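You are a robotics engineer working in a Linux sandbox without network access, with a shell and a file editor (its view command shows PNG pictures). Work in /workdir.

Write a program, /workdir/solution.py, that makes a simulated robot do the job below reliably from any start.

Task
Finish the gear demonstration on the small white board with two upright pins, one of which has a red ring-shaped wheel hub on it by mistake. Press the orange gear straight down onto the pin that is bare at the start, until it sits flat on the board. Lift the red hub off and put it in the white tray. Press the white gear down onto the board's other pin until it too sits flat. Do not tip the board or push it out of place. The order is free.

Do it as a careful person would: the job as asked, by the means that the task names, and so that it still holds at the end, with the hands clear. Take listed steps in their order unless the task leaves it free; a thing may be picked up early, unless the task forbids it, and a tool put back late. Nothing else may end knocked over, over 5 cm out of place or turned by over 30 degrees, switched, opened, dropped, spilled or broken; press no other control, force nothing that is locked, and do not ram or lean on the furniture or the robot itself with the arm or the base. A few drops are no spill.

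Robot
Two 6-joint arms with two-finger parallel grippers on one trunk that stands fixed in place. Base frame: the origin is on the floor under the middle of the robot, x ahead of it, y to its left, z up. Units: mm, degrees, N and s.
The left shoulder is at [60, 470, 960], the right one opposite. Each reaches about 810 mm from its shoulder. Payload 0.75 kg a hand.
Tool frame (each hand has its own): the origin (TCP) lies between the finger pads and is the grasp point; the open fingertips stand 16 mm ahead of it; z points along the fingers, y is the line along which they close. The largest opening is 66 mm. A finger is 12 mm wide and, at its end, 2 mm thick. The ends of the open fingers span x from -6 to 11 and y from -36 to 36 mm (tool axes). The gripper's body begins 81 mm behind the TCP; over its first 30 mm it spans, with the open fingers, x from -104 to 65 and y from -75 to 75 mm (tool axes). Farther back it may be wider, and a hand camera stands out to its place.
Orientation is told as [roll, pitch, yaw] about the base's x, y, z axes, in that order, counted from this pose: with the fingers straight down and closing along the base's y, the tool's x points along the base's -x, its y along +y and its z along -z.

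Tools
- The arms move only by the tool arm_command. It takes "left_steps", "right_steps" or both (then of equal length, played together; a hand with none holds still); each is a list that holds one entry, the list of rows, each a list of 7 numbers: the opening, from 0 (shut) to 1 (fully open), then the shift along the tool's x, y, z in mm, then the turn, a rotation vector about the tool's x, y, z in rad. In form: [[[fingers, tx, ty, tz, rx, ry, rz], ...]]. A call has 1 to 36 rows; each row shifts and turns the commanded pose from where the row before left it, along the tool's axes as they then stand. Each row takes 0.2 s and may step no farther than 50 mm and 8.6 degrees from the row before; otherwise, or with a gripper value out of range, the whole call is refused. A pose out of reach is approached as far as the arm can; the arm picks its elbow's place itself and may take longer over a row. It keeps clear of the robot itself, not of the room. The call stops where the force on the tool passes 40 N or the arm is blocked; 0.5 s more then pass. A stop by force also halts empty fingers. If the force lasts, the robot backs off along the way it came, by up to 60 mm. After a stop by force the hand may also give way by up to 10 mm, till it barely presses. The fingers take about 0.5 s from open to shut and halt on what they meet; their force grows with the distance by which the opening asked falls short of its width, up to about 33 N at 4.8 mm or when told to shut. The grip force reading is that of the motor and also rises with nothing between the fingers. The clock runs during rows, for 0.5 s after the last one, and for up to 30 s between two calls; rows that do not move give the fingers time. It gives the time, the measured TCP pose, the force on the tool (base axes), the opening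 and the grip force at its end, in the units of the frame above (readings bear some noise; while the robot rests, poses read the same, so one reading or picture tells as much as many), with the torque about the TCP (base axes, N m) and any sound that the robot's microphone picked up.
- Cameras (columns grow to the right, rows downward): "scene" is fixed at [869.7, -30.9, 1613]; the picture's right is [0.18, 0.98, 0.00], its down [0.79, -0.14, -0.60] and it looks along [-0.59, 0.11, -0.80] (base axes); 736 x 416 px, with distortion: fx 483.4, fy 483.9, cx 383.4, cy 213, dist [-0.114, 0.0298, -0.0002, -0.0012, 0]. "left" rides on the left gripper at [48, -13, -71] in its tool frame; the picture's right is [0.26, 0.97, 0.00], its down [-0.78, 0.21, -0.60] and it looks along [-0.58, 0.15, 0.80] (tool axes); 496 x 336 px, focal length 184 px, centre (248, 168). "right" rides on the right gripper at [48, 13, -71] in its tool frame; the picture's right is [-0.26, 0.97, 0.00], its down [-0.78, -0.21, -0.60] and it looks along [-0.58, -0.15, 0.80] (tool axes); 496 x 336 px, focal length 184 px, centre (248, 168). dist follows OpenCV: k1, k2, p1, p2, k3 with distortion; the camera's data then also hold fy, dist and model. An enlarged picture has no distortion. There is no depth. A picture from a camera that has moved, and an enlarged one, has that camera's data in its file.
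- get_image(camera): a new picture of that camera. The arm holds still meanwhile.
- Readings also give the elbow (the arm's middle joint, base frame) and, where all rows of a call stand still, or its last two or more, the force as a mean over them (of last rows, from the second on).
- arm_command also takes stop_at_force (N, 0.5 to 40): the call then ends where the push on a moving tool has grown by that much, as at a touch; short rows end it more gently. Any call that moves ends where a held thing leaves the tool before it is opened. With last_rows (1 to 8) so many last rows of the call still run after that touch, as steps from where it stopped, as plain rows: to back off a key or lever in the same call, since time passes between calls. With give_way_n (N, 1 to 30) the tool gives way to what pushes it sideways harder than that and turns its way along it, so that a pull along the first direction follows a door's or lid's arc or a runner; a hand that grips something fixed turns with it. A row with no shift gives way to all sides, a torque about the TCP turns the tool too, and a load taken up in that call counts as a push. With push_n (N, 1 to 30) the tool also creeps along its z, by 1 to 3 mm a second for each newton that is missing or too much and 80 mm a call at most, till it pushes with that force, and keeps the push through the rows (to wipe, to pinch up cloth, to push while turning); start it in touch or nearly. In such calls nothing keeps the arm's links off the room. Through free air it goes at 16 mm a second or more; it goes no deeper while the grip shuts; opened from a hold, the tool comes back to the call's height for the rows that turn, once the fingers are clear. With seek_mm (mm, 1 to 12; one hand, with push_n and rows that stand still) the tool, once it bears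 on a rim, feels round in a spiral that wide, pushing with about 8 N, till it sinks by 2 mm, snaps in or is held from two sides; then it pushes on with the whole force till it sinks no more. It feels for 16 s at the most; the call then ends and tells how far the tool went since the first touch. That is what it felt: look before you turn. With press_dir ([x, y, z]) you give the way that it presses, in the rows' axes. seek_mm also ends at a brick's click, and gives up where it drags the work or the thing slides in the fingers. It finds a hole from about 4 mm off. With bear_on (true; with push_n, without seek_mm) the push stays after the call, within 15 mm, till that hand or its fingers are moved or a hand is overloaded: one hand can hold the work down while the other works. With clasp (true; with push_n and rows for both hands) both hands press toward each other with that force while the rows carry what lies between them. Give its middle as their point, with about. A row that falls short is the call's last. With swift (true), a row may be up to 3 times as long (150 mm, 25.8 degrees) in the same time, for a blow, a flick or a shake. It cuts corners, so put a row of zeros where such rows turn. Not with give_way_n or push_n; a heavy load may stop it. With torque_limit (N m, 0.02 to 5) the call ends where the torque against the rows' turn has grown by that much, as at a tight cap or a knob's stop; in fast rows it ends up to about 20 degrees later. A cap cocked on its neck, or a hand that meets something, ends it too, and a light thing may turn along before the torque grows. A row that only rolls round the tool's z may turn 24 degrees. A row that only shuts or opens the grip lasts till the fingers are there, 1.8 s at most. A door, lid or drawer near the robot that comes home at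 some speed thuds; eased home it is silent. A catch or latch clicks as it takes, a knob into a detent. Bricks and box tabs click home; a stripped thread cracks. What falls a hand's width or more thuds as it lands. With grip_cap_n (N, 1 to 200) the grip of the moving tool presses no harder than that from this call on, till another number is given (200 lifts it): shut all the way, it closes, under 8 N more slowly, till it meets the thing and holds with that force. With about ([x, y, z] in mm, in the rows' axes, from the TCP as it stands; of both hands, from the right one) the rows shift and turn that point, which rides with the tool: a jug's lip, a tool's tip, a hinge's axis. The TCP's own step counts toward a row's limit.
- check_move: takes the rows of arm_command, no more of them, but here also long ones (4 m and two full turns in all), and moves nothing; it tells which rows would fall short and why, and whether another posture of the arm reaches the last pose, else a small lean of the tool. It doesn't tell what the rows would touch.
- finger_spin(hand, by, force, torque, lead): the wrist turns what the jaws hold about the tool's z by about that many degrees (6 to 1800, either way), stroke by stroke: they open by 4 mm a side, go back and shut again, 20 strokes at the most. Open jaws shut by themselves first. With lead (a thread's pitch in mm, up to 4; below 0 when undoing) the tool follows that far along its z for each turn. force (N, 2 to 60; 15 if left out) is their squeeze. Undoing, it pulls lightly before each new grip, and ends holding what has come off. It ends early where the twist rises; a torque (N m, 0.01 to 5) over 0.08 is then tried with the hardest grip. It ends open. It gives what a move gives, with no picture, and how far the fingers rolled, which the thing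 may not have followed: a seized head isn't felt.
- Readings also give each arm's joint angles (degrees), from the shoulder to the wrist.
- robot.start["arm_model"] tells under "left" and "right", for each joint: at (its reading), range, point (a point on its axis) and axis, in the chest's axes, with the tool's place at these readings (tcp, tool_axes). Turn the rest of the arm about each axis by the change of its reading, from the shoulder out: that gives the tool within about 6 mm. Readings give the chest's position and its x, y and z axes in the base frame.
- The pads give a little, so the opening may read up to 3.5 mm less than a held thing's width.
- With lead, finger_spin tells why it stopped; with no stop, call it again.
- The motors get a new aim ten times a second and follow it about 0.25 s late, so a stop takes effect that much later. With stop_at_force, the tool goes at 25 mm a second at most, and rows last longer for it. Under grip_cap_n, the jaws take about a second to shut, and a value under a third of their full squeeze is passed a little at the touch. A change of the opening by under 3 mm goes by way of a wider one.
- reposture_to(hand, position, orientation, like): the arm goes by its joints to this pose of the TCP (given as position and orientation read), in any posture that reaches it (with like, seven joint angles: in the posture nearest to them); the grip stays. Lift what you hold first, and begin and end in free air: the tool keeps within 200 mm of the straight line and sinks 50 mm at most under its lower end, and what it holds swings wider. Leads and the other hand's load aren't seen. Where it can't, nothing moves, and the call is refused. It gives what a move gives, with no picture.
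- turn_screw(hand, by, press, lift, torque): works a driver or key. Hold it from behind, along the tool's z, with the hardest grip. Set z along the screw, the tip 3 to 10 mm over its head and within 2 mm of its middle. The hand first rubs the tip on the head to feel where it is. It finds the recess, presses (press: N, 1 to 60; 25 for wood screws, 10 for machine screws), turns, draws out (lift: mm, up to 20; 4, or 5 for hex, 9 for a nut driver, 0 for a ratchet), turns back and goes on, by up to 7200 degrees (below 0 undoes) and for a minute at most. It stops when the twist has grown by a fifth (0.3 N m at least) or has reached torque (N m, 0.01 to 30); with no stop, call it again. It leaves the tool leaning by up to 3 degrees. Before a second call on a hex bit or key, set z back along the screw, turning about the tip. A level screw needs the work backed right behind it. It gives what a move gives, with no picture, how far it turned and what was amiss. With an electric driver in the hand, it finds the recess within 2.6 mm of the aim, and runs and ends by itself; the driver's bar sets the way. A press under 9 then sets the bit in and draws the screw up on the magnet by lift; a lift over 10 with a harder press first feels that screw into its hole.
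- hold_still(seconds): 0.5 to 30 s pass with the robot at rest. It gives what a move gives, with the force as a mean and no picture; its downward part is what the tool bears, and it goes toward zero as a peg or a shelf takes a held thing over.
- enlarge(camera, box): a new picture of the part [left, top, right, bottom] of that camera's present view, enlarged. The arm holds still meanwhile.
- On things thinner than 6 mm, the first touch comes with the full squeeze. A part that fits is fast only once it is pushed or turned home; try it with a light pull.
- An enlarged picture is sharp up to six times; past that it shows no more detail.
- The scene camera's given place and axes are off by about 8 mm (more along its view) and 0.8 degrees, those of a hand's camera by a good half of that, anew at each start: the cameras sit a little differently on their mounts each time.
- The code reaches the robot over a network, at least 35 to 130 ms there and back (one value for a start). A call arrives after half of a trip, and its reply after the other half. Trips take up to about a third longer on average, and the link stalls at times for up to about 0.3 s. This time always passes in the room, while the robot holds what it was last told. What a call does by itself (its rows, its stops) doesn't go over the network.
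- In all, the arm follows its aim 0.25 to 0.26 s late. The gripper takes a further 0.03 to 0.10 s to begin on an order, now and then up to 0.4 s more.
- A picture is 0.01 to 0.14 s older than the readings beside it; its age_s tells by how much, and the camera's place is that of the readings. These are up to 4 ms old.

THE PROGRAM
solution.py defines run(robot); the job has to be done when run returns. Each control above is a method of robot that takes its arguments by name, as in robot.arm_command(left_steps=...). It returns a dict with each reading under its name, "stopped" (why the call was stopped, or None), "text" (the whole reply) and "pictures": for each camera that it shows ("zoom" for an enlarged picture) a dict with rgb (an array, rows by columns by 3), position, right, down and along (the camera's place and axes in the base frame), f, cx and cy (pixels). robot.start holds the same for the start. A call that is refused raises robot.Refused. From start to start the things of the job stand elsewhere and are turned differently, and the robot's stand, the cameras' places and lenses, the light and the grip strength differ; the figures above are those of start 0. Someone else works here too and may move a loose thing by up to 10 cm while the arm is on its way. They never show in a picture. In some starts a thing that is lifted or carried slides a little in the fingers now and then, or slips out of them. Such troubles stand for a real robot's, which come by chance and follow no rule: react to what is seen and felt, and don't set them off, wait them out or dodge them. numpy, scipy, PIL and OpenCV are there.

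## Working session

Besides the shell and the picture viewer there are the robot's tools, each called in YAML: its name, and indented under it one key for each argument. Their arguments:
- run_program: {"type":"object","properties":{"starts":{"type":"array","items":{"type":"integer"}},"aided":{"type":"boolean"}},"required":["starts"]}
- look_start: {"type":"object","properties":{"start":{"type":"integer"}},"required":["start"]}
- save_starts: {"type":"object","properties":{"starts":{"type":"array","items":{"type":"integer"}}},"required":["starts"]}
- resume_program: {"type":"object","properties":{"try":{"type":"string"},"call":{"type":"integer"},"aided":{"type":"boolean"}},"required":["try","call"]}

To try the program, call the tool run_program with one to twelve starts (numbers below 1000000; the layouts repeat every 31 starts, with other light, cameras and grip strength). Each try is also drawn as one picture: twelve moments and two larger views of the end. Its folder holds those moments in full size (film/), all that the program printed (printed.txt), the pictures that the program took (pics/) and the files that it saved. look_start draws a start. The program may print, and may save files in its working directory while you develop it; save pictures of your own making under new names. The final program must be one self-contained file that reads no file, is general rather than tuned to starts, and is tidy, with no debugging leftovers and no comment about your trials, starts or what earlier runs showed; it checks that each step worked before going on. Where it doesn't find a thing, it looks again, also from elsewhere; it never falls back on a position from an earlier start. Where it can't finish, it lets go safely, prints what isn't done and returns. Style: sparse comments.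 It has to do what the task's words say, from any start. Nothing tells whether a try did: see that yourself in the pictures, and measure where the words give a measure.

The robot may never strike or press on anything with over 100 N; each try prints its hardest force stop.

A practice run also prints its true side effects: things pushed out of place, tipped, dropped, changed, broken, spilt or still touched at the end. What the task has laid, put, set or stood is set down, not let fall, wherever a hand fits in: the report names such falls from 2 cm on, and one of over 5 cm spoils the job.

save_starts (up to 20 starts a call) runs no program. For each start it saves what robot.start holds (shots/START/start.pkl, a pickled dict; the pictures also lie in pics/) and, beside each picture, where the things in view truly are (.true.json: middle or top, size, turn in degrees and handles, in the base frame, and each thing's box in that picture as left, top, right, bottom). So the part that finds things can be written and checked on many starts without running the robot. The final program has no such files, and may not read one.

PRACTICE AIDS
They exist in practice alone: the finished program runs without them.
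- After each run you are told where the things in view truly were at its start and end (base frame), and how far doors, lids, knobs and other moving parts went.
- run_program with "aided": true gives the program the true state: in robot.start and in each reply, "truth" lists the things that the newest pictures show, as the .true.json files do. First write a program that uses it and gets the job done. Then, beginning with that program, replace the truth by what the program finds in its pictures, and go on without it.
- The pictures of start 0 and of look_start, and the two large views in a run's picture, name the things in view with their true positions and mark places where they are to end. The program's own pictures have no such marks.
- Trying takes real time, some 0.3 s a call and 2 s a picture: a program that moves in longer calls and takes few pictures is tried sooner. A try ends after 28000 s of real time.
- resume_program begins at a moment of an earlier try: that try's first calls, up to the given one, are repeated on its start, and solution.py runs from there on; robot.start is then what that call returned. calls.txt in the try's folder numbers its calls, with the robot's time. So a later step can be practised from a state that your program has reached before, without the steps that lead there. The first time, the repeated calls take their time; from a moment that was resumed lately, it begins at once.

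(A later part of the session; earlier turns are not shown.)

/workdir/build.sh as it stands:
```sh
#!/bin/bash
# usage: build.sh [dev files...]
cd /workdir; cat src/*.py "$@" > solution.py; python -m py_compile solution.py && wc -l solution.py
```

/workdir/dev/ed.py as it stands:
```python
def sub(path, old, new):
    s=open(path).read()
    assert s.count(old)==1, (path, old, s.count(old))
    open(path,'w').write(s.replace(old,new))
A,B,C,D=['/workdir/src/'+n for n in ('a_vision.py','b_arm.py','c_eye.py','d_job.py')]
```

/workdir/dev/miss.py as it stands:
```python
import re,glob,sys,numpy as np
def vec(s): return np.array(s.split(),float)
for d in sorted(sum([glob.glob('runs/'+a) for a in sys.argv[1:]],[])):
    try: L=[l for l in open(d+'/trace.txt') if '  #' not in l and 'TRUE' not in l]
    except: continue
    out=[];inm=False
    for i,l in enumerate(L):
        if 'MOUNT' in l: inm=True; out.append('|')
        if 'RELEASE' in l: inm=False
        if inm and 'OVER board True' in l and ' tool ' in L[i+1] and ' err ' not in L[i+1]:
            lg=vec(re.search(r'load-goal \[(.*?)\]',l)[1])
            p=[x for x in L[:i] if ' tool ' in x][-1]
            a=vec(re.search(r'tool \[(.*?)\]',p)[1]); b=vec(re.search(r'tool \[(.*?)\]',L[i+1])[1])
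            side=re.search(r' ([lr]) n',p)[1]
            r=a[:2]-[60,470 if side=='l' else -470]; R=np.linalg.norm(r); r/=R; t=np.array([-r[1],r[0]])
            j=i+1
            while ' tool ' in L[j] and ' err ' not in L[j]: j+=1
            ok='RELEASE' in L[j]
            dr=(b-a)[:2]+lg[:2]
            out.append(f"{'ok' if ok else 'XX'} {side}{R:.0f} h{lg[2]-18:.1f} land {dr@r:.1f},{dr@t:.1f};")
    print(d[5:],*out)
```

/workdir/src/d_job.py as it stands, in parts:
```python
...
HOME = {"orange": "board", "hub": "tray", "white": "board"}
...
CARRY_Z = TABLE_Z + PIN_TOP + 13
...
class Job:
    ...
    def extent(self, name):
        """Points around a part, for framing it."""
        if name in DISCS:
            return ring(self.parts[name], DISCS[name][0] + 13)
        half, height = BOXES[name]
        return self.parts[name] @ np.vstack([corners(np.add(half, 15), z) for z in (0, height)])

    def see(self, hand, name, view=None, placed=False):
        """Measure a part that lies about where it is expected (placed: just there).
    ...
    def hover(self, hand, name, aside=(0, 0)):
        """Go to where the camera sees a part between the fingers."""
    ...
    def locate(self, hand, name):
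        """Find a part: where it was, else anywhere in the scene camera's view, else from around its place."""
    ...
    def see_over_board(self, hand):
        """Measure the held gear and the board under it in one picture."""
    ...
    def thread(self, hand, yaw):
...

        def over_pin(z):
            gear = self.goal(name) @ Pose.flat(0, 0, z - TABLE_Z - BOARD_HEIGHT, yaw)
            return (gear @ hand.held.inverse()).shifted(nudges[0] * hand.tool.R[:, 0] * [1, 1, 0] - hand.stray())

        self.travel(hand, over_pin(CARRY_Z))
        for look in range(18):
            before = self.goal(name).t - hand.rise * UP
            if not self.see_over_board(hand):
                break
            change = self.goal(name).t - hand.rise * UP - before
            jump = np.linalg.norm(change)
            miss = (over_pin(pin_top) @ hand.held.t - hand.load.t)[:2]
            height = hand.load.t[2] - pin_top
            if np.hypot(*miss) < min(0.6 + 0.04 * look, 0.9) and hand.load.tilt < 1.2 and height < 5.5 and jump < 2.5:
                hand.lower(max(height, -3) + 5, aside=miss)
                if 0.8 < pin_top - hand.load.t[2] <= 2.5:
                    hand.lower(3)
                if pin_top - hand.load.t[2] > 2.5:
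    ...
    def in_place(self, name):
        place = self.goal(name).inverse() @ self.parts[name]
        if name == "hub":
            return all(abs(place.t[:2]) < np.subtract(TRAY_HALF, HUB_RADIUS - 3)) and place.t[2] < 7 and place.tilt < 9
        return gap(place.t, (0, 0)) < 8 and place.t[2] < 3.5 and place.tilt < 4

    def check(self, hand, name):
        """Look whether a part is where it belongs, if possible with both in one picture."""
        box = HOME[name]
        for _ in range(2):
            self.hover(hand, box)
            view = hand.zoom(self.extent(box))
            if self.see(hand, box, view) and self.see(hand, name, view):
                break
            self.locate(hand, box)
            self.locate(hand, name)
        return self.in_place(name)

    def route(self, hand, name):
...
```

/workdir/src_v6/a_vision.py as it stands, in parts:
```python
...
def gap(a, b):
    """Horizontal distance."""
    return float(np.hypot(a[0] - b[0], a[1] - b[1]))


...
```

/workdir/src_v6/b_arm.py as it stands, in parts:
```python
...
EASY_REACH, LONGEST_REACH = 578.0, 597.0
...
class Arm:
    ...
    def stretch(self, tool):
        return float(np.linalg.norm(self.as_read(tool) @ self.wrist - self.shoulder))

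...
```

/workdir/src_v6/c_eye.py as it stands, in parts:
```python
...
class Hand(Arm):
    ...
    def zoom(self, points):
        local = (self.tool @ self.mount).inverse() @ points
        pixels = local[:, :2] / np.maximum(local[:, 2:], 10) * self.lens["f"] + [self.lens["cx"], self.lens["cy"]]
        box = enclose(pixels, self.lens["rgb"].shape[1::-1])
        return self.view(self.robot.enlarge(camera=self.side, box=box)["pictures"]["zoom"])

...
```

```bash
cd /workdir && sed -i "s/ok='RELEASE' in L\[j\]/ok='RELEASE' in L[j] or 'PRESSED True' in L[j]/" dev/miss.py; awk '$1>=112 && $1<=168' runs/035_start311/trace.txt | cut -c1-190; echo; awk '$1>=125 && $1<=215' runs/035_start319/trace.txt | grep -v "TRUE" | cut -c1-190
```

```text
 113.5      l n5 tool [453.8 235.3 921.1] cmd-read [ 0.9 -1.3  8.7] F [ 3.  -1.7  7.8] w 48.7
 113.5        TRUE gear (457.0, 233.0, 944.0, -24.0, 0)
 115.4      l n6 tool [453.4 233.5 960.6] cmd-read [ 3.3 -1.7 29.5] F [ -0.8   1.7 -10.7] w 48.7 move err [-0.4  -1.8  -0.19] [0.  0.  0.1]
 115.4        TRUE gear (484.0, 70.0, 912.0, -128.0, 0)
 115.4   #26 white q 0.75 s 0.17 [457.4  230.74 939.38] yaw 3.5 tilt 0.22 d [ 0.8 -0.1  0. ] 1.3s
 115.4 MOUNT left
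 115.4 THREAD left -3.899239424296518
 115.4        TRUE gear (541.0, 67.0, 943.0, -35.0, 0)
 119.6      l n11 tool [536.9  68.  958.9] cmd-read [ 2.6 -3.2 18.9] F [-19.7  17.6  -5.9] w 48.7 move err [-0.37  1.04 -1.86] [ 0.1  0.6 -0.6]
 119.6   #27 white q 0.81 s 0.27 [540.32  64.98 937.58] yaw -7.0 tilt 0.38 d [-0.1  0.1  0.1] 0.0s
 119.6   #28 orange q 0.97 s 0.37 [483.24  70.55 906.72] yaw 12.1 tilt 0.57 d [ 2.2  2.7 -1.3] 0.2s
 119.6   #29 board q 1.00 s 0.74 [513.93  68.97 900.96] yaw -2.6 tilt 0.36 d [0.3 0.1 1. ] 0.5s
 119.6   OVER board True load-goal [-1.03 -2.82 30.25] tilt 0.27 held [ 6.77  0.39 21.13] rise 0.3 [ 0.9   0.24 -0.78]
 119.6        TRUE gear (544.0, 70.0, 933.0, -34.0, 0)
 123.1      l n10 tool [539.4  71.7 949.7] cmd-read [-0.3 -2.1 15.9] F [ 4.5 -3.4  4.9] w 48.7 settle err [ 1.41  0.45 -4.02] [-0.   0.  -0.1]
 123.1        TRUE gear (484.0, 70.0, 912.0, -128.0, 0)
 123.1   #30 white q 0.78 s 0.29 [542.54  68.46 928.35] yaw -6.6 tilt 0.12 d [-0.3  0.2  0.2] 0.9s
 123.1   #31 orange q 0.97 s 0.30 [483.    70.33 907.41] yaw 12.4 tilt 0.36 d [-0.6  0.  -0.6] 0.0s
 123.1   #32 board q 1.00 s 0.19 [513.95  68.62 900.44] yaw -2.7 tilt 0.08 d [ 0.8 -0.2  0.4] 0.4s
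 123.1   OVER board True load-goal [ 0.66  1.15 20.82] tilt 0.53 held [ 6.95  0.33 20.79] rise 0.7 [ 0.92 -0.19 -0.79]
 123.1        TRUE gear (543.0, 70.0, 933.0, -34.0, 1)
 127.3      l n10 tool [538.9  70.8 950.2] cmd-read [-0.2 -1.7 15. ] F [ 5.7 -5.5  6.4] w 48.7 settle err [ 0.4  -0.05 -0.48] [-0.1  0.1 -0.1]
 127.3   #33 white q 0.72 s 0.29 [542.24  67.29 928.97] yaw -6.6 tilt 0.34 d [ 0.3 -0.2 -0.1] 1.3s
 127.3   #34 orange q 0.98 s 0.29 [483.4   69.95 907.66] yaw 12.4 tilt 0.19 d [-0.6 -0.  -0.3] 0.1s
 127.3   #35 board q 1.00 s 0.20 [514.21  68.61 900.67] yaw -2.7 tilt 0.21 d [ 0.7 -0.   0.7] 0.6s
 127.3   OVER board True load-goal [ 0.18  0.12 20.7 ] tilt 0.36 held [ 6.71  0.36 21.05] rise 0.4 [ 0.94 -0.2  -0.8 ]
 127.3        TRUE gear (542.0, 70.0, 925.0, -34.0, 1)
 131.1      l n5 tool [537.6  71.  942.1] cmd-read [ 1.  -1.3 15.1] F [ 7.3 -4.2  6.5] w 48.7
 131.1        TRUE gear (484.0, 70.0, 912.0, -128.0, 0)
 131.1        TRUE gear (542.0, 69.0, 913.0, -34.0, 1)
 133.1      l n7 tool [538.   70.7 929.4] cmd-read [ 1.5 -1.8 13.8] F [ 1.9 -2.2  7.4] w 48.7
 133.1   PRESSED True [-0.56  0.37 -0.15]
 133.1 RELEASE left
 133.1        TRUE gear (542.0, 69.0, 913.0, -34.0, 0)
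 133.9      l n1 tool [537.7  70.7 929.3] cmd-read [ 1.8 -1.5 21.8] F [-13.1   9.8  -3. ] w 48.7
 133.9        TRUE gear (484.0, 70.0, 912.0, -128.0, 0)
 133.9        TRUE gear (542.0, 69.0, 912.0, -34.0, 0)
 135.3      l n4 tool [537.7  71.2 929.1] cmd-read [ 1.8 -2.  22. ] F [ 1.8 -0.3  2.2] w 56.5
 136.9      l n5 tool [536.9  70.7 954.4] cmd-read [ 2.2 -0.7 46.8] F [-3.4  1.8 -9.8] w 56.5 move err [-0.8 -0.5  3.3] [-0.2  0.  -0.1]
 136.9 CHECK left white
 138.9      l n7 tool [ 473.1  108.  1026.9] cmd-read [-5.8  2.8 31.5] F [ 18.7 -14.3   3.7] w 65.6 move err [2.39 1.17 0.69] [ 0.  -0.3  0.2]
 138.9   #36 board q 0.92 s 0.11 [513.15  63.57 898.84] yaw -2.5 tilt 0.62 d [-0.9 -4.9 -1.2] 0.5s
 138.9   #37 white q 0.55 s 0.72 [537.07  65.84 911.54] yaw -6.4 tilt 0.34 d [-3.3  1.7  3.5] 2.7s
 138.9   in_place white False [-3.94  1.93  3.54] yaw -4.0 tilt 0.34
 138.9 LOCATE left white
 138.9 SEARCH left white
 143.6      l n4 tool [518.2  80.9 977. ] cmd-read [ 3.7 -1.1 19.9] F [-19.   14.4  -4.4] w 65.6 move err [-0.65 -0.38 -1.86] [ 0.3  0.4 -0. ]
 143.6   #38 white q 0.86 s 0.16 [540.63  66.37 909.42] yaw -6.5 tilt 0.11 d [ 3.6  0.5 -2.1] 0.1s
 143.6 CHECK left white
 145.3      l n4 tool [ 469.3  104.5 1027.4] cmd-read [-5.   1.9 31.4] F [ 17.9 -15.4   4. ] w 65.6 move err [-0.48  0.95  1.18] [-0.4  0.1 -0.1]
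 145.3   #39 board q 0.93 s 0.10 [513.24  64.49 900.24] yaw -2.5 tilt 0.07 d [ 0.3 -0.5  0.2] 0.6s
 145.3   #40 white q 0.53 s 0.80 [536.83  65.68 912.15] yaw -6.5 tilt 0.21 d [-4.2 -0.4  2.7] 3.8s
 145.3   in_place white False [-4.54  2.07  4.15] yaw -4.0 tilt 0.21
 145.3 PICK left white 30
 153.4      l n14 tool [531.9  67.8 944.5] cmd-read [ 1.3 -1.8 15.2] F [ 1.  -0.9  4.5] w 61.5 settle err [-1.76 -0.22 -3.84] [0.1 0.4 0. ]
 153.4   #41 white q 0.70 s 0.18 [541.12  67.26 909.66] yaw -6.5 tilt 0.16 d [ 4.3  1.6 -2.5] 1.8s
 158.1      l n10 tool [538.9  70.7 944.8] cmd-read [-0.1 -2.7 14.8] F [ 2.4 -1.8  5.9] w 61.5 settle err [ 1.06  1.19 -1.05] [ 0.2 -0.2 -0. ]
 158.1   #42 white q 0.78 s 0.14 [541.36  67.59 909.38] yaw -6.4 tilt 0.29 d [ 0.2  0.3 -0.3] 1.7s
 161.6      l n5 tool [538.5  69.8 933.2] cmd-read [ 0.3 -1.8 12.7] F [ 4.8 -4.   6.5] w 61.5
 162.6      l n2 tool [538.2  70.1 931.7] cmd-read [ 0.6 -2.1 12.5] F [ 4.8 -4.1  6. ] w 61.5
 162.6        TRUE gear (543.0, 69.0, 912.0, -34.0, 0)
 164.3      l n5 tool [539.   69.8 931.1] cmd-read [-0.2 -1.8 13.1] F [10.6 -8.   9.4] w 48.9
 164.3        TRUE gear (484.0, 70.0, 912.0, -128.0, 0)
 164.3        TRUE gear (543.0, 68.0, 948.0, -34.0, 0)
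 164.3        TRUE gear board (514.0, 69.0, 913.0, -1.0, 0)
 166.0      l n5 tool [538.6  68.4 966.9] cmd-read [ 0.4 -0.7 44.3] F [ -3.2   2.3 -10.6] w 48.9 move err [-0.4 -1.4  5.6] [-0.2  0.  -0.3]
 166.0   #43 white q 0.81 s 0.14 [542.21  66.12 945.14] yaw -6.5 tilt 0.39 d [ 0.4  0.5 -0. ] 0.1s
 166.0 MOUNT left
 166.0 THREAD left -3.8371484201972614
 166.0        TRUE gear (544.0, 67.0, 941.0, -34.0, 0)
 167.2      l n2 tool [539.6  67.8 959.9] cmd-read [ 1.4 -4.1 18.4] F [-19.4  17.8  -5.3] w 48.9 move err [ 1.86  1.7  -1.44] [ 0.1 -0.1 -0.1]
 167.2        TRUE gear (484.0, 70.0, 912.0, -128.0, 0)
 167.2   #44 white q 0.79 s 0.40 [542.75  65.4  938.3 ] yaw -6.6 tilt 0.50 d [-0.5  0.1  0.5] 1.4s
 167.2   #45 orange q 0.95 s 0.48 [483.35  70.17 908.32] yaw 11.6 tilt 0.28 d [0.  4.2 0.3] 0.3s
 167.2   #46 board q 1.00 s 0.78 [513.98  68.8  901.3 ] yaw -2.8 tilt 0.48 d [ 0.4 -0.2  1.3] 0.7s
 167.2   OVER board True load-goal [ 1.29 -1.84 28.73] tilt 0.32 held [ 7.81  0.18 20.77] rise 0.4 [ 0.64  0.41 -0.71]
 167.2        TRUE gear (542.0, 70.0, 934.0, -34.0, 1)

 127.4      l n11 tool [549.6 263.  933.2] cmd-read [ 3.8 -2.1 10.8] F [ 5.1 -2.8  6.3] w 61.7 settle err [-0.66  0.26 -2.56] [ 0.  -0.1  0.2]
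 127.4   #33 white q 0.95 s 0.13 [554.37 264.92 899.83] yaw 7.3 tilt 0.91 d [ 2.7  2.8 -0.2] 0.3s
 130.4      l n10 tool [555.  264.4 936.4] cmd-read [ 1.2 -1.6  9.5] F [ 5.3 -0.8  6.6] w 61.7 settle err [ 2.25 -0.63  0.66] [-0.  -0.1  0. ]
 130.4   #34 white q 0.97 s 0.13 [553.87 264.52 899.65] yaw 7.2 tilt 0.04 d [-0.3  0.1 -0.3] 0.1s
 133.1      l n10 tool [553.3 265.2 935.1] cmd-read [ 1.2 -2.  10.4] F [-1.6  1.7  4.1] w 61.7 settle err [ 0.79  0.09 -0.59] [ 0.2  0.1 -0.3]
 133.1   #35 white q 0.99 s 0.13 [554.11 264.53 900.08] yaw 7.2 tilt 0.03 d [0.2 0.  0.1] 0.1s
 134.9      l n5 tool [554.4 264.6 924.1] cmd-read [ 0.1 -1.4  8.2] F [ 3.8 -2.   5.8] w 61.7
 135.9      l n2 tool [553.9 264.8 921.2] cmd-read [ 0.6 -1.6  8.8] F [ 5.3 -1.2  6.3] w 61.7
 137.6      l n5 tool [553.7 264.5 920.8] cmd-read [ 0.8 -1.3  9.2] F [ 1.4 -0.3  6.4] w 48.9
 139.4      l n6 tool [555.  264.9 961.9] cmd-read [ 1.5 -2.1 35.9] F [-2.3  0.6 -9.4] w 48.9 move err [1.3 0.4 1.7] [ 0.2 -0.1 -0. ]
 139.4   #36 white q 0.93 s 0.13 [555.67 265.42 940.76] yaw 7.3 tilt 0.24 d [0.5 0.5 0.2] 0.1s
 139.4 MOUNT left
 139.4 THREAD left 63.36400871927463
 142.2      l n10 tool [569.9 170.6 957.7] cmd-read [ 3.3 -2.  18.1] F [-24.3  18.1  -6.7] w 48.9 move err [-2.27 -0.5  -2.33] [-0.1  0.1  0.1]
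 142.2   #37 white q 0.85 s 0.20 [570.16 170.69 936.57] yaw 59.4 tilt 0.27 d [-0.1 -0.1  0.1] 0.1s
 142.2   #38 orange q 0.87 s 0.23 [510.49 180.3  908.25] yaw 13.5 tilt 5.21 d [-3.5  5.2  0.3] 0.3s
 142.2   #39 board q 0.72 s 0.19 [545.62 178.11 900.97] yaw -1.4 tilt 0.59 d [0.6 0.8 1. ] 1.3s
 142.2   OVER board True load-goal [-1.76 -6.87 32.98] tilt 5.75 held [ 6.73  0.39 19.76] rise 6.1 [ 0.16 -5.5  -0.9 ]
 142.2 !! FAIL in thread a place is out of reach
 142.2 !! FAIL in mount a place is out of reach
 142.2 LET_GO left
 142.2 SET_DOWN left [446.62  84.24 900.  ] yaw 0.0 tilt 0.00
 147.5      l n14 tool [446.5  83.9 962. ] cmd-read [-1.1 -0.8 30.5] F [ 12.4 -11.9  -1.6] w 48.9 move err [ 0.46 -0.36  2.09] [-0.1  0.2 -0.1]
 147.5   #40 white q 0.95 s 0.13 [447.19  84.33 940.78] yaw -15.1 tilt 0.16 d [ 0.1 -0.1 -0. ] 0.1s
 149.7      l n7 tool [445.9  83.1 927.9] cmd-read [ 1.9 -1.4  8.2] F [ 3.3 -4.4  6.1] w 48.9 move err [-0.05 -1.25  0.94] [-0.   0.  -0.4]
 151.1      l n4 tool [447.2  81.9 926.1] cmd-read [ 0.6 -0.2  3. ] F [ 8.1 -7.4 15.8] w 48.9
 152.4      l n4 tool [447.8  81.5 925.7] cmd-read [ 0.   0.2 -2.7] F [ 5.5 -6.  20.3] w 48.9
 152.4 RELEASE left
 153.2      l n1 tool [447.8  81.3 925.9] cmd-read [ 2.7 -2.8 14.8] F [-13.3  14.   -0.1] w 48.9
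 154.8      l n4 tool [449.9  82.5 926.2] cmd-read [ 0.6 -4.  14.5] F [-5.2  7.4  1.3] w 56.6
 156.3      l n5 tool [450.6  81.1 949.7] cmd-read [ 2.7 -2.2 36.6] F [-2.4  2.3 -9.7] w 56.7 move err [ 0.7 -1.4  1.5] [-0.1  0.1  0.1]
 157.9      l n4 tool [450.6  80.4 951.4] cmd-read [ 2.7 -1.5 34.9] F [ 4.1 -4.6 -4.7] w 65.8
 158.8      l n2 tool [451.3  80.3 960.5] cmd-read [ 1.7 -2.  35.7] F [-1.4  2.4 -9.1] w 65.8 move err [ 0.7  -0.1   1.44] [0. 0. 0.]
 158.8 LOCATE left white
 158.8 SEARCH left white
 160.0      l n3 tool [442.7  86.3 976.4] cmd-read [ 2.3 -1.8 13.8] F [-18.4  18.8  -7.2] w 65.8 move err [-0.64 -0.23 -1.53] [ 0.2 -0.1 -0.3]
 160.0   #41 white q 0.96 s 0.13 [445.24  74.14 905.69] yaw -17.6 tilt 5.89 d [-3.5 -7.   5.7] 0.3s
 160.0 PICK left white 25
 163.7      l n13 tool [443.1  77.6 940.7] cmd-read [ 1.  -1.7  9.3] F [ 3.  -2.5  7. ] w 61.8 settle err [-0.48 -0.74 -0.77] [-0.3 -0.   0.1]
 163.7   #42 white q 0.93 s 0.15 [450.86  79.66 904.99] yaw -15.5 tilt 5.58 d [ 5.6  5.5 -0.7] 0.5s
 167.1      l n10 tool [448.2  83.2 940.8] cmd-read [ 1.3 -1.8  9.2] F [ 1.7 -2.2  6.4] w 61.8 settle err [-0.52 -0.54  0.04] [ 0.2 -0.   0.1]
 167.1   #43 white q 0.96 s 0.13 [450.65  79.91 905.  ] yaw -15.6 tilt 5.53 d [-0.2  0.3  0. ] 0.1s
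 168.8      l n5 tool [448.5  82.5 928.5] cmd-read [ 1.  -1.1  7.7] F [ 2.3 -3.5  7.2] w 61.8
 169.8      l n2 tool [447.9  83.2 925.4] cmd-read [ 1.6 -1.8  9.1] F [ 3.6 -3.3  6.2] w 61.8
 171.5      l n5 tool [448.1  83.3 925.3] cmd-read [ 1.4 -1.9  9.2] F [ 0.9 -1.1  7.2] w 48.7
 173.3      l n6 tool [449.5  83.9 960.8] cmd-read [ 1.5 -3.4 36.7] F [-0.8  1.6 -8.4] w 48.7 move err [1.4 0.6 1.4] [ 0.3 -0.1 -0.2]
 173.3   #44 white q 0.93 s 0.14 [451.72  80.95 940.96] yaw -15.7 tilt 5.43 d [-0.6  0.   0.5] 0.1s
 173.3 MOUNT left
 173.3 THREAD left -6.202996539939024
 175.9      l n9 tool [573.1 177.9 956.9] cmd-read [ 3.1  0.8 17.1] F [-22.6  12.5  -5.5] w 48.7 move err [ 1.01 -0.83 -2.24] [ 0.4  0.2 -0.2]
 175.9   #45 white q 0.84 s 0.34 [575.19 177.26 936.56] yaw -7.8 tilt 0.32 d [ 0. -0. -0.] 0.1s
 175.9   #46 orange q 0.81 s 0.42 [516.64 173.65 912.63] yaw 14.1 tilt 1.62 d [ 0.5 -4.8  4.6] 0.3s
 175.9   #47 board q 0.54 s 0.58 [546.1  172.89 901.65] yaw -2.2 tilt 0.36 d [-0.1 -1.2  1.7] 0.9s
 175.9   OVER board True load-goal [ 0.86  5.91 21.68] tilt 2.23 held [ 6.33  0.43 19.26] rise -0.8 [-0.59 -3.78 -0.58]
 179.8      l n10 tool [570.6 172.6 947.8] cmd-read [ 0.6 -1.2 12.3] F [ 4.8 -2.1  4.6] w 48.7 settle err [-1.01 -1.12 -1.51] [-0.2 -0.2  0.3]
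 179.8   #48 white q 0.85 s 0.37 [572.47 171.97 927.35] yaw -8.1 tilt 0.35 d [-0.1  0.   0. ] 0.1s
 179.8   #49 orange q 0.77 s 0.33 [516.89 175.02 905.94] yaw 14.5 tilt 0.34 d [ 1.   0.8 -2.1] 1.4s
 179.8   #50 board q 0.58 s 0.41 [546.98 173.5  901.19] yaw -1.9 tilt 0.10 d [ 0.2 -0.6  1.2] 1.0s
 179.8   OVER board True load-goal [-2.51 -0.64 20.04] tilt 0.10 held [ 6.37  0.42 19.2 ] rise -0.1 [-0.76 -3.37 -0.51]
 185.2      l n10 tool [572.9 175.5 947.1] cmd-read [-0.1 -3.3 14.3] F [ 8.2 -4.1  6.2] w 48.7 settle err [ 0.56  1.41 -2.18] [ 0.4 -0.1 -0. ]
 185.2   #51 white q 0.84 s 0.37 [574.96 175.07 926.95] yaw -8.1 tilt 0.34 d [ 0.1 -0.1 -0.1] 0.1s
 185.2   #52 orange q 0.83 s 0.35 [516.56 175.36 907.26] yaw 14.3 tilt 0.46 d [-0.4  0.8 -0.7] 0.1s
 185.2   #53 board q 0.45 s 0.39 [546.51 174.1  901.23] yaw -1.8 tilt 0.35 d [-0.1 -0.6  1.2] 1.3s
 185.2   OVER board False load-goal [ 0.34  1.46 19.8 ] tilt 0.80 held [ 6.3   0.45 19.35] rise 0.8 [-1.14 -3.18 -0.35]
 185.2 LOCATE left board
 185.2 SEARCH left board
 188.3      l n5 tool [544.1 176.1 968. ] cmd-read [-0.1 -1.2 33.9] F [ 21.7 -12.8   2.7] w 48.7 move err [-0.29  0.06  2.96] [-0.2 -0.3 -0.1]
 188.3   #54 board q 0.71 s 0.44 [547.72 172.69 899.38] yaw -1.7 tilt 2.07 d [ 1.1 -2.  -0.6] 1.6s
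 188.3 THREAD left 62.57534491341596
 193.0      l n12 tool [573.  173.2 958.7] cmd-read [ 1.8 -2.1 17.4] F [-25.4  19.6  -7.4] w 48.7 move err [-0.39 -0.13 -0.51] [-0.   0.1  0.4]
 193.0   #55 white q 0.83 s 0.21 [574.75 174.13 938.29] yaw 61.3 tilt 0.23 d [-0.2 -0.2  0.1] 0.0s
 193.0   #56 orange q 0.89 s 0.23 [510.85 181.03 906.28] yaw 13.6 tilt 4.78 d [-6.5  5.  -1.7] 0.3s
 193.0   #57 board q 0.63 s 0.25 [545.98 179.24 900.79] yaw -1.5 tilt 0.38 d [ 0.6 -0.3  0.8] 1.0s
 193.0   OVER board True load-goal [ 2.45 -4.27 36.56] tilt 4.90 held [ 6.45  0.4  19.12] rise 7.6 [ 0.52 -5.44 -1.05]
 196.9      l n10 tool [570.3 177.2 947.3] cmd-read [ 2.  -2.1 16.1] F [-20.   15.5  -4.7] w 48.7 settle err [-2.04 -0.02 -4.78] [0.5 0.8 0.2]
 196.9   #58 white q 0.88 s 0.22 [571.97 178.93 927.07] yaw 61.3 tilt 0.98 d [ 0.1  0.1 -0.1] 0.1s
 196.9   #59 orange q 0.91 s 0.20 [514.69 179.8  908.18] yaw 13.0 tilt 0.43 d [-1.4  0.2  0.2] 0.1s
 196.9   #60 board q 0.69 s 0.16 [545.33 178.51 900.63] yaw -2.1 tilt 0.20 d [ 0.7 -0.8  0.6] 1.5s
 196.9   OVER board True load-goal [-1.46  1.65 18.26] tilt 1.11 held [ 6.38  0.45 19.26] rise 6.8 [ 0.35 -5.62 -0.98]
 199.8      l n3 tool [571.  175.4 953.6] cmd-read [ 1.5 -0.8 17.7] F [-27.8  19.8  -6.6] w 48.7 move err [ 0.5  -1.74  2.41] [-0.4 -0.1 -0.4]
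 202.4      l n10 tool [573.2 176.8 951.7] cmd-read [-0.1 -2.2 12.4] F [ 7.6 -5.3  7.1] w 48.7 settle err [1.39 0.1  2.3 ] [-0.1 -0.5  0.1]
 202.4   #61 white q 0.91 s 0.23 [575.48 177.86 931.25] yaw 60.6 tilt 0.62 d [ 0.1  0.  -0.1] 0.1s
 202.4   #62 orange q 0.91 s 0.20 [515.21 179.85 906.99] yaw 13.2 tilt 0.30 d [-0.2  0.4 -1. ] 0.1s
 202.4   #63 board q 0.69 s 0.18 [545.77 178.5  900.71] yaw -2.0 tilt 0.21 d [ 0.7 -0.4  0.7] 1.3s
 202.4   OVER board True load-goal [ 1.58  0.57 23.39] tilt 0.51 held [ 6.36  0.43 19.34] rise 6.9 [ 0.28 -5.55 -0.95]
 206.7      l n10 tool [572.3 177.5 949.8] cmd-read [-0.  -3.  13.4] F [-4.1  4.4  2. ] w 48.7 settle err [0.55 1.1  0.37] [ 0.  -0.1 -0.2]
 206.7   #64 white q 0.89 s 0.24 [574.24 178.78 929.87] yaw 60.5 tilt 0.18 d [-0.1 -0.1  0.1] 0.0s
 206.7   #65 orange q 0.89 s 0.19 [514.97 179.94 907.42] yaw 13.1 tilt 0.27 d [-0.9  0.6 -0.6] 0.1s
 206.7   #66 board q 0.76 s 0.17 [545.54 178.54 900.72] yaw -1.9 tilt 0.33 d [ 0.7 -0.5  0.7] 1.1s
 206.7   OVER board True load-goal [ 0.49  1.38 21.66] tilt 0.21 held [ 6.43  0.41 19.15] rise 6.7 [ 0.33 -5.57 -0.97]
 210.8      l n10 tool [572.1 176.7 949.7] cmd-read [ 0.1 -2.5 13.1] F [-3.1  3.1  1.7] w 48.7 settle err [0.13 0.18 0.4 ] [-0.1 -0.  -0.2]
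 210.8   #67 white q 0.85 s 0.22 [573.73 177.84 929.46] yaw 60.5 tilt 0.24 d [ 0.1  0.1 -0.1] 0.1s
 210.8   #68 orange q 0.91 s 0.18 [514.68 179.72 907.01] yaw 13.1 tilt 0.27 d [-1.1  0.4 -1. ] 0.1s
 210.8   #69 board q 0.70 s 0.17 [545.28 178.38 900.67] yaw -1.9 tilt 0.25 d [ 0.7 -0.5  0.7] 1.1s
 210.8   OVER board True load-goal [ 0.33  0.61 21.68] tilt 0.22 held [ 6.34  0.4  19.31] rise 6.9 [ 0.31 -5.56 -0.97]
 213.7      l n5 tool [571.4 175.6 941.6] cmd-read [ 0.3 -1.3 12.8] F [ 1.3 -0.8  5.8] w 48.7
```

```bash
cd /workdir && python - <<'E'
exec(open('/workdir/dev/ed.py').read())
sub(D,'''        """Look whether a part is where it belongs, if possible with both in one picture."""
        box = HOME[name]
        for _ in range(2):
            self.hover(hand, box)
            view = hand.zoom(self.extent(box))
            if self.see(hand, box, view) and self.see(hand, name, view):
                break
            self.locate(hand, box)
            self.locate(hand, name)
        return self.in_place(name)
''','''        """Look whether a part is where it belongs: at both in one picture, and in doubt at each from close by."""
        box = HOME[name]
        self.hover(hand, box)
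        view = hand.zoom(self.extent(box))
        if not (self.see(hand, box, view) and self.see(hand, name, view) and self.in_place(name)):
            self.locate(hand, box)
            self.locate(hand, name)
        return self.in_place(name)
''')
sub(D,'''        return gap(place.t, (0, 0)) < 8 and place.t[2] < 3.5 and place.tilt < 4''','''        return gap(place.t, (0, 0)) < 12 and place.t[2] < 3.5 and place.tilt < 4''')
sub(D,'''            if not self.see_over_board(hand):
                break
''','''            if not self.see_over_board(hand) or hand.stretch(over_pin(CARRY_Z)) > LONGEST_REACH:
                break
''')
E
./build.sh dev/hooks.py; cat dev/drops.py; grep -h -A12 "CHECK" runs/02[6-9]*/trace.txt | grep -E "in_place" | awk '{print $3,$4}' | sort | uniq -c
```

```text
1444 solution.py

# ---- practice only: open my own fingers part-way through a carry
_rng = None
_left = {'orange': 1, 'hub': 1, 'white': 2}
_follow2 = Arm.follow
def follow2(self, path, free=True):
    global _rng
    if _rng is None: _rng = np.random.default_rng(int(abs(self.robot.start['left_wrist_force'][0] * 1000 + self.robot.start['right_position'][0] * 77)))
    name = getattr(self, 'holding', None)
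    if name and _left[name] and self.width > 30 and gap(self.read.t, self.forward(path[-1])[0].t) > 30 and _rng.random() < 0.85:
        _left[name] -= 1
        end = self.forward(path[-1])[0]
        away = _rng.uniform(3, 75)
        mid = between(end, self.read, 1.0)[:int(away)][-1]
        _follow2(self, [j for j in path if gap(self.forward(j)[0].t, end.t) > away] + [self.solve(mid, path[-1])] * 2, free)
        self.grip(62, 3); self.grip(0, 5); self.width = 0
        self.move(self.tool.shifted([*_rng.uniform(-22, 22, 2), 0]))
        say('!! DROP', name, int(away))
        raise Failure('dropped')
    _follow2(self, path, free)
Arm.follow = follow2
     21 hub True
     22 orange True
     22 white True
```

run_program:
  starts: [311,319,314,125]
  aided: true

```text
start 311: the program ran to its end; ended at 177 s after 104 calls; force stops 0; side effects: none; picture: runs/036_start311/film.png
truly, at the start (base frame, mm): bored gear middle [379.0, -4.0, 904.0], turned -139.0 degrees; first gear pin top [485.0, 70.0, 908.0], turned -90.0 degrees; wheel hub middle [543.0, 66.0, 913.0], turned 0.0 degrees; white sorting tray top [505.0, -170.0, 903.0], turned 0.0 degrees; bored gear middle [457.0, 235.0, 904.0], turned -24.0 degrees; second gear pin top [543.0, 70.0, 908.0], turned -90.0 degrees; sorting tray middle [505.0, -170.0, 911.0], turned 0.0 degrees; gear board middle [515.0, 70.0, 913.0], turned 0.0 degrees; second island drawer middle [436.0, 251.0, 784.0], slid to 0.0 (shut 0.0, open 312.0); third island drawer middle [436.0, -333.0, 784.0], slid to 0.0 (shut 0.0, open 312.0); glue stick middle [590.0, 350.0, 948.0], turned 0.0 degrees
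truly, at the end (base frame, mm): bored gear middle [484.0, 69.0, 912.0], turned -128.0 degrees; first gear pin top [485.0, 69.0, 908.0], turned -91.0 degrees; wheel hub middle [503.0, -170.0, 908.0], turned -43.0 degrees; white sorting tray top [505.0, -170.0, 903.0], turned 0.0 degrees; bored gear middle [543.0, 68.0, 912.0], turned -12.0 degrees; second gear pin top [543.0, 68.0, 908.0], turned -91.0 degrees; glue stick middle [590.0, 350.0, 948.0], turned 0.0 degrees; third island drawer middle [436.0, -333.0, 784.0], slid to 0.0 (shut 0.0, open 312.0); sorting tray middle [505.0, -170.0, 911.0], turned 0.0 degrees; second island drawer middle [436.0, 251.0, 784.0], slid to 0.0 (shut 0.0, open 312.0); hex driver middle [690.0, 370.0, 910.0], turned 80.0 degrees; gear board middle [515.0, 68.0, 913.0], turned -1.0 degrees; third pull-out board middle [478.0, -333.0, 681.0], slid to 0.0 (shut 0.0, open 300.0)
truly, parts that move: second island drawer slides from 0 (shut) to 312 (open) mm: 0 at the start, 0 to 0 on the way, 0 at the end; third island drawer slides from 0 (shut) to 312 (open) mm: 0 at the start, 0 to 0 on the way, 0 at the end; white printer model dial turns from 0 (shut) to 60 (open) degrees: -0 at the start, -0 to -0 on the way, -0 at the end; third pull-out board slides from 0 (shut) to 300 (open) mm: 0 at the start, 0 to 0 on the way, 0 at the end; second pull-out board slides from 0 (shut) to 300 (open) mm: 0 at the start, 0 to 0 on the way, 0 at the end; wheel hub rib slides from 0 (shut) to 2 (open) mm: -0 at the start, -0 to -0 on the way, -0 at the end
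Done: both gears sit on their pins and the hub is in the tray.

start 319: the program ran to its end; ended at 198 s after 122 calls; force stops 0; side effects: none; picture: runs/036_start319/film.png
truly, at the start (base frame, mm): bored gear middle [391.0, 66.0, 904.0], turned 146.0 degrees; first gear pin top [516.0, 170.0, 908.0], turned -90.0 degrees; wheel hub middle [574.0, 166.0, 913.0], turned 0.0 degrees; white sorting tray top [536.0, -70.0, 903.0], turned 0.0 degrees; bored gear middle [552.0, 259.0, 904.0], turned -112.0 degrees; second gear pin top [574.0, 170.0, 908.0], turned -90.0 degrees; gear board middle [546.0, 170.0, 913.0], turned 0.0 degrees; glue stick middle [590.0, 450.0, 948.0], turned 0.0 degrees; sorting tray middle [536.0, -70.0, 911.0], turned 0.0 degrees; second island drawer middle [436.0, 351.0, 784.0], slid to 0.0 (shut 0.0, open 312.0); hex driver middle [690.0, 470.0, 910.0], turned 80.0 degrees; third island drawer middle [436.0, -233.0, 784.0], slid to 0.0 (shut 0.0, open 312.0); printed cube middle [716.0, 120.0, 914.0], turned 25.0 degrees; second pull-out board middle [478.0, 351.0, 681.0], slid to 0.0 (shut 0.0, open 300.0); test dowel middle [790.0, 450.0, 985.0], turned 0.0 degrees
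truly, at the end (base frame, mm): bored gear middle [509.0, 165.0, 912.0], turned 163.0 degrees; first gear pin top [510.0, 165.0, 908.0], turned -91.0 degrees; wheel hub middle [540.0, -70.0, 908.0], turned -25.0 degrees; white sorting tray top [536.0, -70.0, 903.0], turned 0.0 degrees; bored gear middle [568.0, 163.0, 912.0], turned -103.0 degrees; second gear pin top [568.0, 164.0, 908.0], turned -91.0 degrees; glue stick middle [590.0, 450.0, 948.0], turned 0.0 degrees; white printer model dial middle [615.0, -475.0, 940.0], turned to -0.0 degrees (shut 0.0, open 60.0); third island drawer middle [436.0, -233.0, 784.0], slid to 0.0 (shut 0.0, open 312.0); gear board middle [540.0, 165.0, 913.0], turned -1.0 degrees; hex driver middle [690.0, 470.0, 910.0], turned 80.0 degrees; white printer bed carriage middle [673.0, -625.0, 1021.0], slid to -0.0 (shut -50.0, open 30.0); white printer build plate middle [673.0, -625.0, 1057.0], turned -90.0 degrees; white printer gantry middle [658.0, -625.0, 1232.0], slid to -0.0 (shut -100.0, open 10.0); sorting tray middle [536.0, -70.0, 911.0], turned 0.0 degrees
truly, parts that move: second island drawer slides from 0 (shut) to 312 (open) mm: 0 at the start, 0 to 0 on the way, 0 at the end; third island drawer slides from 0 (shut) to 312 (open) mm: 0 at the start, 0 to 0 on the way, 0 at the end; second pull-out board slides from 0 (shut) to 300 (open) mm: 0 at the start, 0 to 0 on the way, 0 at the end; white printer model dial turns from 0 (shut) to 60 (open) degrees: -0 at the start, -0 to -0 on the way, -0 at the end; white printer bed carriage slides from -50 (shut) to 30 (open) mm: -0 at the start, -0 to -0 on the way, -0 at the end; white printer gantry slides from -100 (shut) to 10 (open) mm: -0 at the start, -0 to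 -0 on the way, -0 at the end; wheel hub rib slides from 0 (shut) to 2 (open) mm: -0 at the start, -0 to -0 on the way, -0 at the end; third pull-out board slides from 0 (shut) to 300 (open) mm: 0 at the start, 0 to 0 on the way, 0 at the end
Done: both gears sit on their pins and the hub is in the tray.

start 314: the program ran to its end; ended at 170 s after 110 calls; force stops 0; side effects: none; picture: runs/036_start314/film.png
truly, at the start (base frame, mm): bored gear middle [504.0, 6.0, 904.0], turned 53.0 degrees; first gear pin top [531.0, 120.0, 908.0], turned -90.0 degrees; wheel hub middle [589.0, 116.0, 913.0], turned 0.0 degrees; white sorting tray top [551.0, -120.0, 903.0], turned 0.0 degrees; bored gear middle [453.0, 255.0, 904.0], turned -49.0 degrees; second gear pin top [589.0, 120.0, 908.0], turned -90.0 degrees; sorting tray middle [551.0, -120.0, 911.0], turned 0.0 degrees; gear board middle [561.0, 120.0, 913.0], turned 0.0 degrees; second island drawer middle [486.0, 301.0, 784.0], slid to 0.0 (shut 0.0, open 312.0); third island drawer middle [486.0, -283.0, 784.0], slid to 0.0 (shut 0.0, open 312.0); glue stick middle [640.0, 400.0, 948.0], turned 0.0 degrees
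truly, at the end (base frame, mm): bored gear middle [532.0, 118.0, 912.0], turned 64.0 degrees; first gear pin top [531.0, 119.0, 908.0], turned -90.0 degrees; wheel hub middle [557.0, -120.0, 908.0], turned -30.0 degrees; white sorting tray top [551.0, -120.0, 903.0], turned 0.0 degrees; bored gear middle [589.0, 118.0, 912.0], turned -46.0 degrees; second gear pin top [589.0, 119.0, 908.0], turned -90.0 degrees; glue stick middle [640.0, 400.0, 948.0], turned 0.0 degrees; second island drawer middle [486.0, 301.0, 784.0], slid to 0.0 (shut 0.0, open 312.0); third island drawer middle [486.0, -283.0, 784.0], slid to 0.0 (shut 0.0, open 312.0); white printer model dial middle [665.0, -525.0, 940.0], turned to -0.0 degrees (shut 0.0, open 60.0); sorting tray middle [551.0, -120.0, 911.0], turned 0.0 degrees; gear board middle [561.0, 119.0, 913.0], turned 0.0 degrees; hex driver middle [740.0, 420.0, 910.0], turned 80.0 degrees
truly, parts that move: second island drawer slides from 0 (shut) to 312 (open) mm: 0 at the start, 0 to 0 on the way, 0 at the end; third island drawer slides from 0 (shut) to 312 (open) mm: 0 at the start, 0 to 0 on the way, 0 at the end; second pull-out board slides from 0 (shut) to 300 (open) mm: 0 at the start, 0 to 0 on the way, 0 at the end; wheel hub rib slides from 0 (shut) to 2 (open) mm: -0 at the start, -0 to -0 on the way, -0 at the end; third pull-out board slides from 0 (shut) to 300 (open) mm: 0 at the start, 0 to 0 on the way, 0 at the end; white printer model dial turns from 0 (shut) to 60 (open) degrees: -0 at the start, -0 to -0 on the way, -0 at the end
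Done: both gears sit on their pins and the hub is in the tray.

start 125: the program ran to its end; ended at 191 s after 120 calls; force stops 0; side effects: none; picture: runs/036_start125/film.png
truly, at the start (base frame, mm): bored gear middle [379.0, -4.0, 904.0], turned -139.0 degrees; first gear pin top [485.0, 70.0, 908.0], turned -90.0 degrees; wheel hub middle [543.0, 66.0, 913.0], turned 0.0 degrees; white sorting tray top [505.0, -170.0, 903.0], turned 0.0 degrees; bored gear middle [457.0, 235.0, 904.0], turned -24.0 degrees; second gear pin top [543.0, 70.0, 908.0], turned -90.0 degrees; gear board middle [515.0, 70.0, 913.0], turned 0.0 degrees; sorting tray middle [505.0, -170.0, 911.0], turned 0.0 degrees; second island drawer middle [436.0, 251.0, 784.0], slid to 0.0 (shut 0.0, open 312.0); glue stick middle [590.0, 350.0, 948.0], turned 0.0 degrees; third island drawer middle [436.0, -333.0, 784.0], slid to 0.0 (shut 0.0, open 312.0); printed cube middle [685.0, 20.0, 914.0], turned 25.0 degrees; second pull-out board middle [478.0, 251.0, 681.0], slid to 0.0 (shut 0.0, open 300.0); hex driver middle [690.0, 370.0, 910.0], turned 80.0 degrees
truly, at the end (base frame, mm): bored gear middle [485.0, 68.0, 912.0], turned -124.0 degrees; first gear pin top [484.0, 69.0, 908.0], turned -91.0 degrees; wheel hub middle [503.0, -170.0, 908.0], turned -32.0 degrees; white sorting tray top [505.0, -170.0, 903.0], turned 0.0 degrees; bored gear middle [542.0, 67.0, 912.0], turned -39.0 degrees; second gear pin top [542.0, 68.0, 908.0], turned -91.0 degrees; glue stick middle [590.0, 350.0, 948.0], turned 0.0 degrees; third island drawer middle [436.0, -333.0, 784.0], slid to 0.0 (shut 0.0, open 312.0); sorting tray middle [505.0, -170.0, 911.0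], turned 0.0 degrees; second island drawer middle [436.0, 251.0, 784.0], slid to 0.0 (shut 0.0, open 312.0); hex driver middle [690.0, 370.0, 910.0], turned 80.0 degrees; gear board middle [514.0, 68.0, 913.0], turned -1.0 degrees
truly, parts that move: second island drawer slides from 0 (shut) to 312 (open) mm: 0 at the start, 0 to 0 on the way, 0 at the end; third island drawer slides from 0 (shut) to 312 (open) mm: 0 at the start, 0 to 0 on the way, 0 at the end; second pull-out board slides from 0 (shut) to 300 (open) mm: 0 at the start, 0 to 0 on the way, 0 at the end; white printer model dial turns from 0 (shut) to 60 (open) degrees: -0 at the start, -0 to -0 on the way, -0 at the end; third pull-out board slides from 0 (shut) to 300 (open) mm: 0 at the start, 0 to 0 on the way, 0 at the end; wheel hub rib slides from 0 (shut) to 2 (open) mm: -0 at the start, -0 to -0 on the way, -0 at the end
Done: both gears sit on their pins and the hub is in the tray.
```

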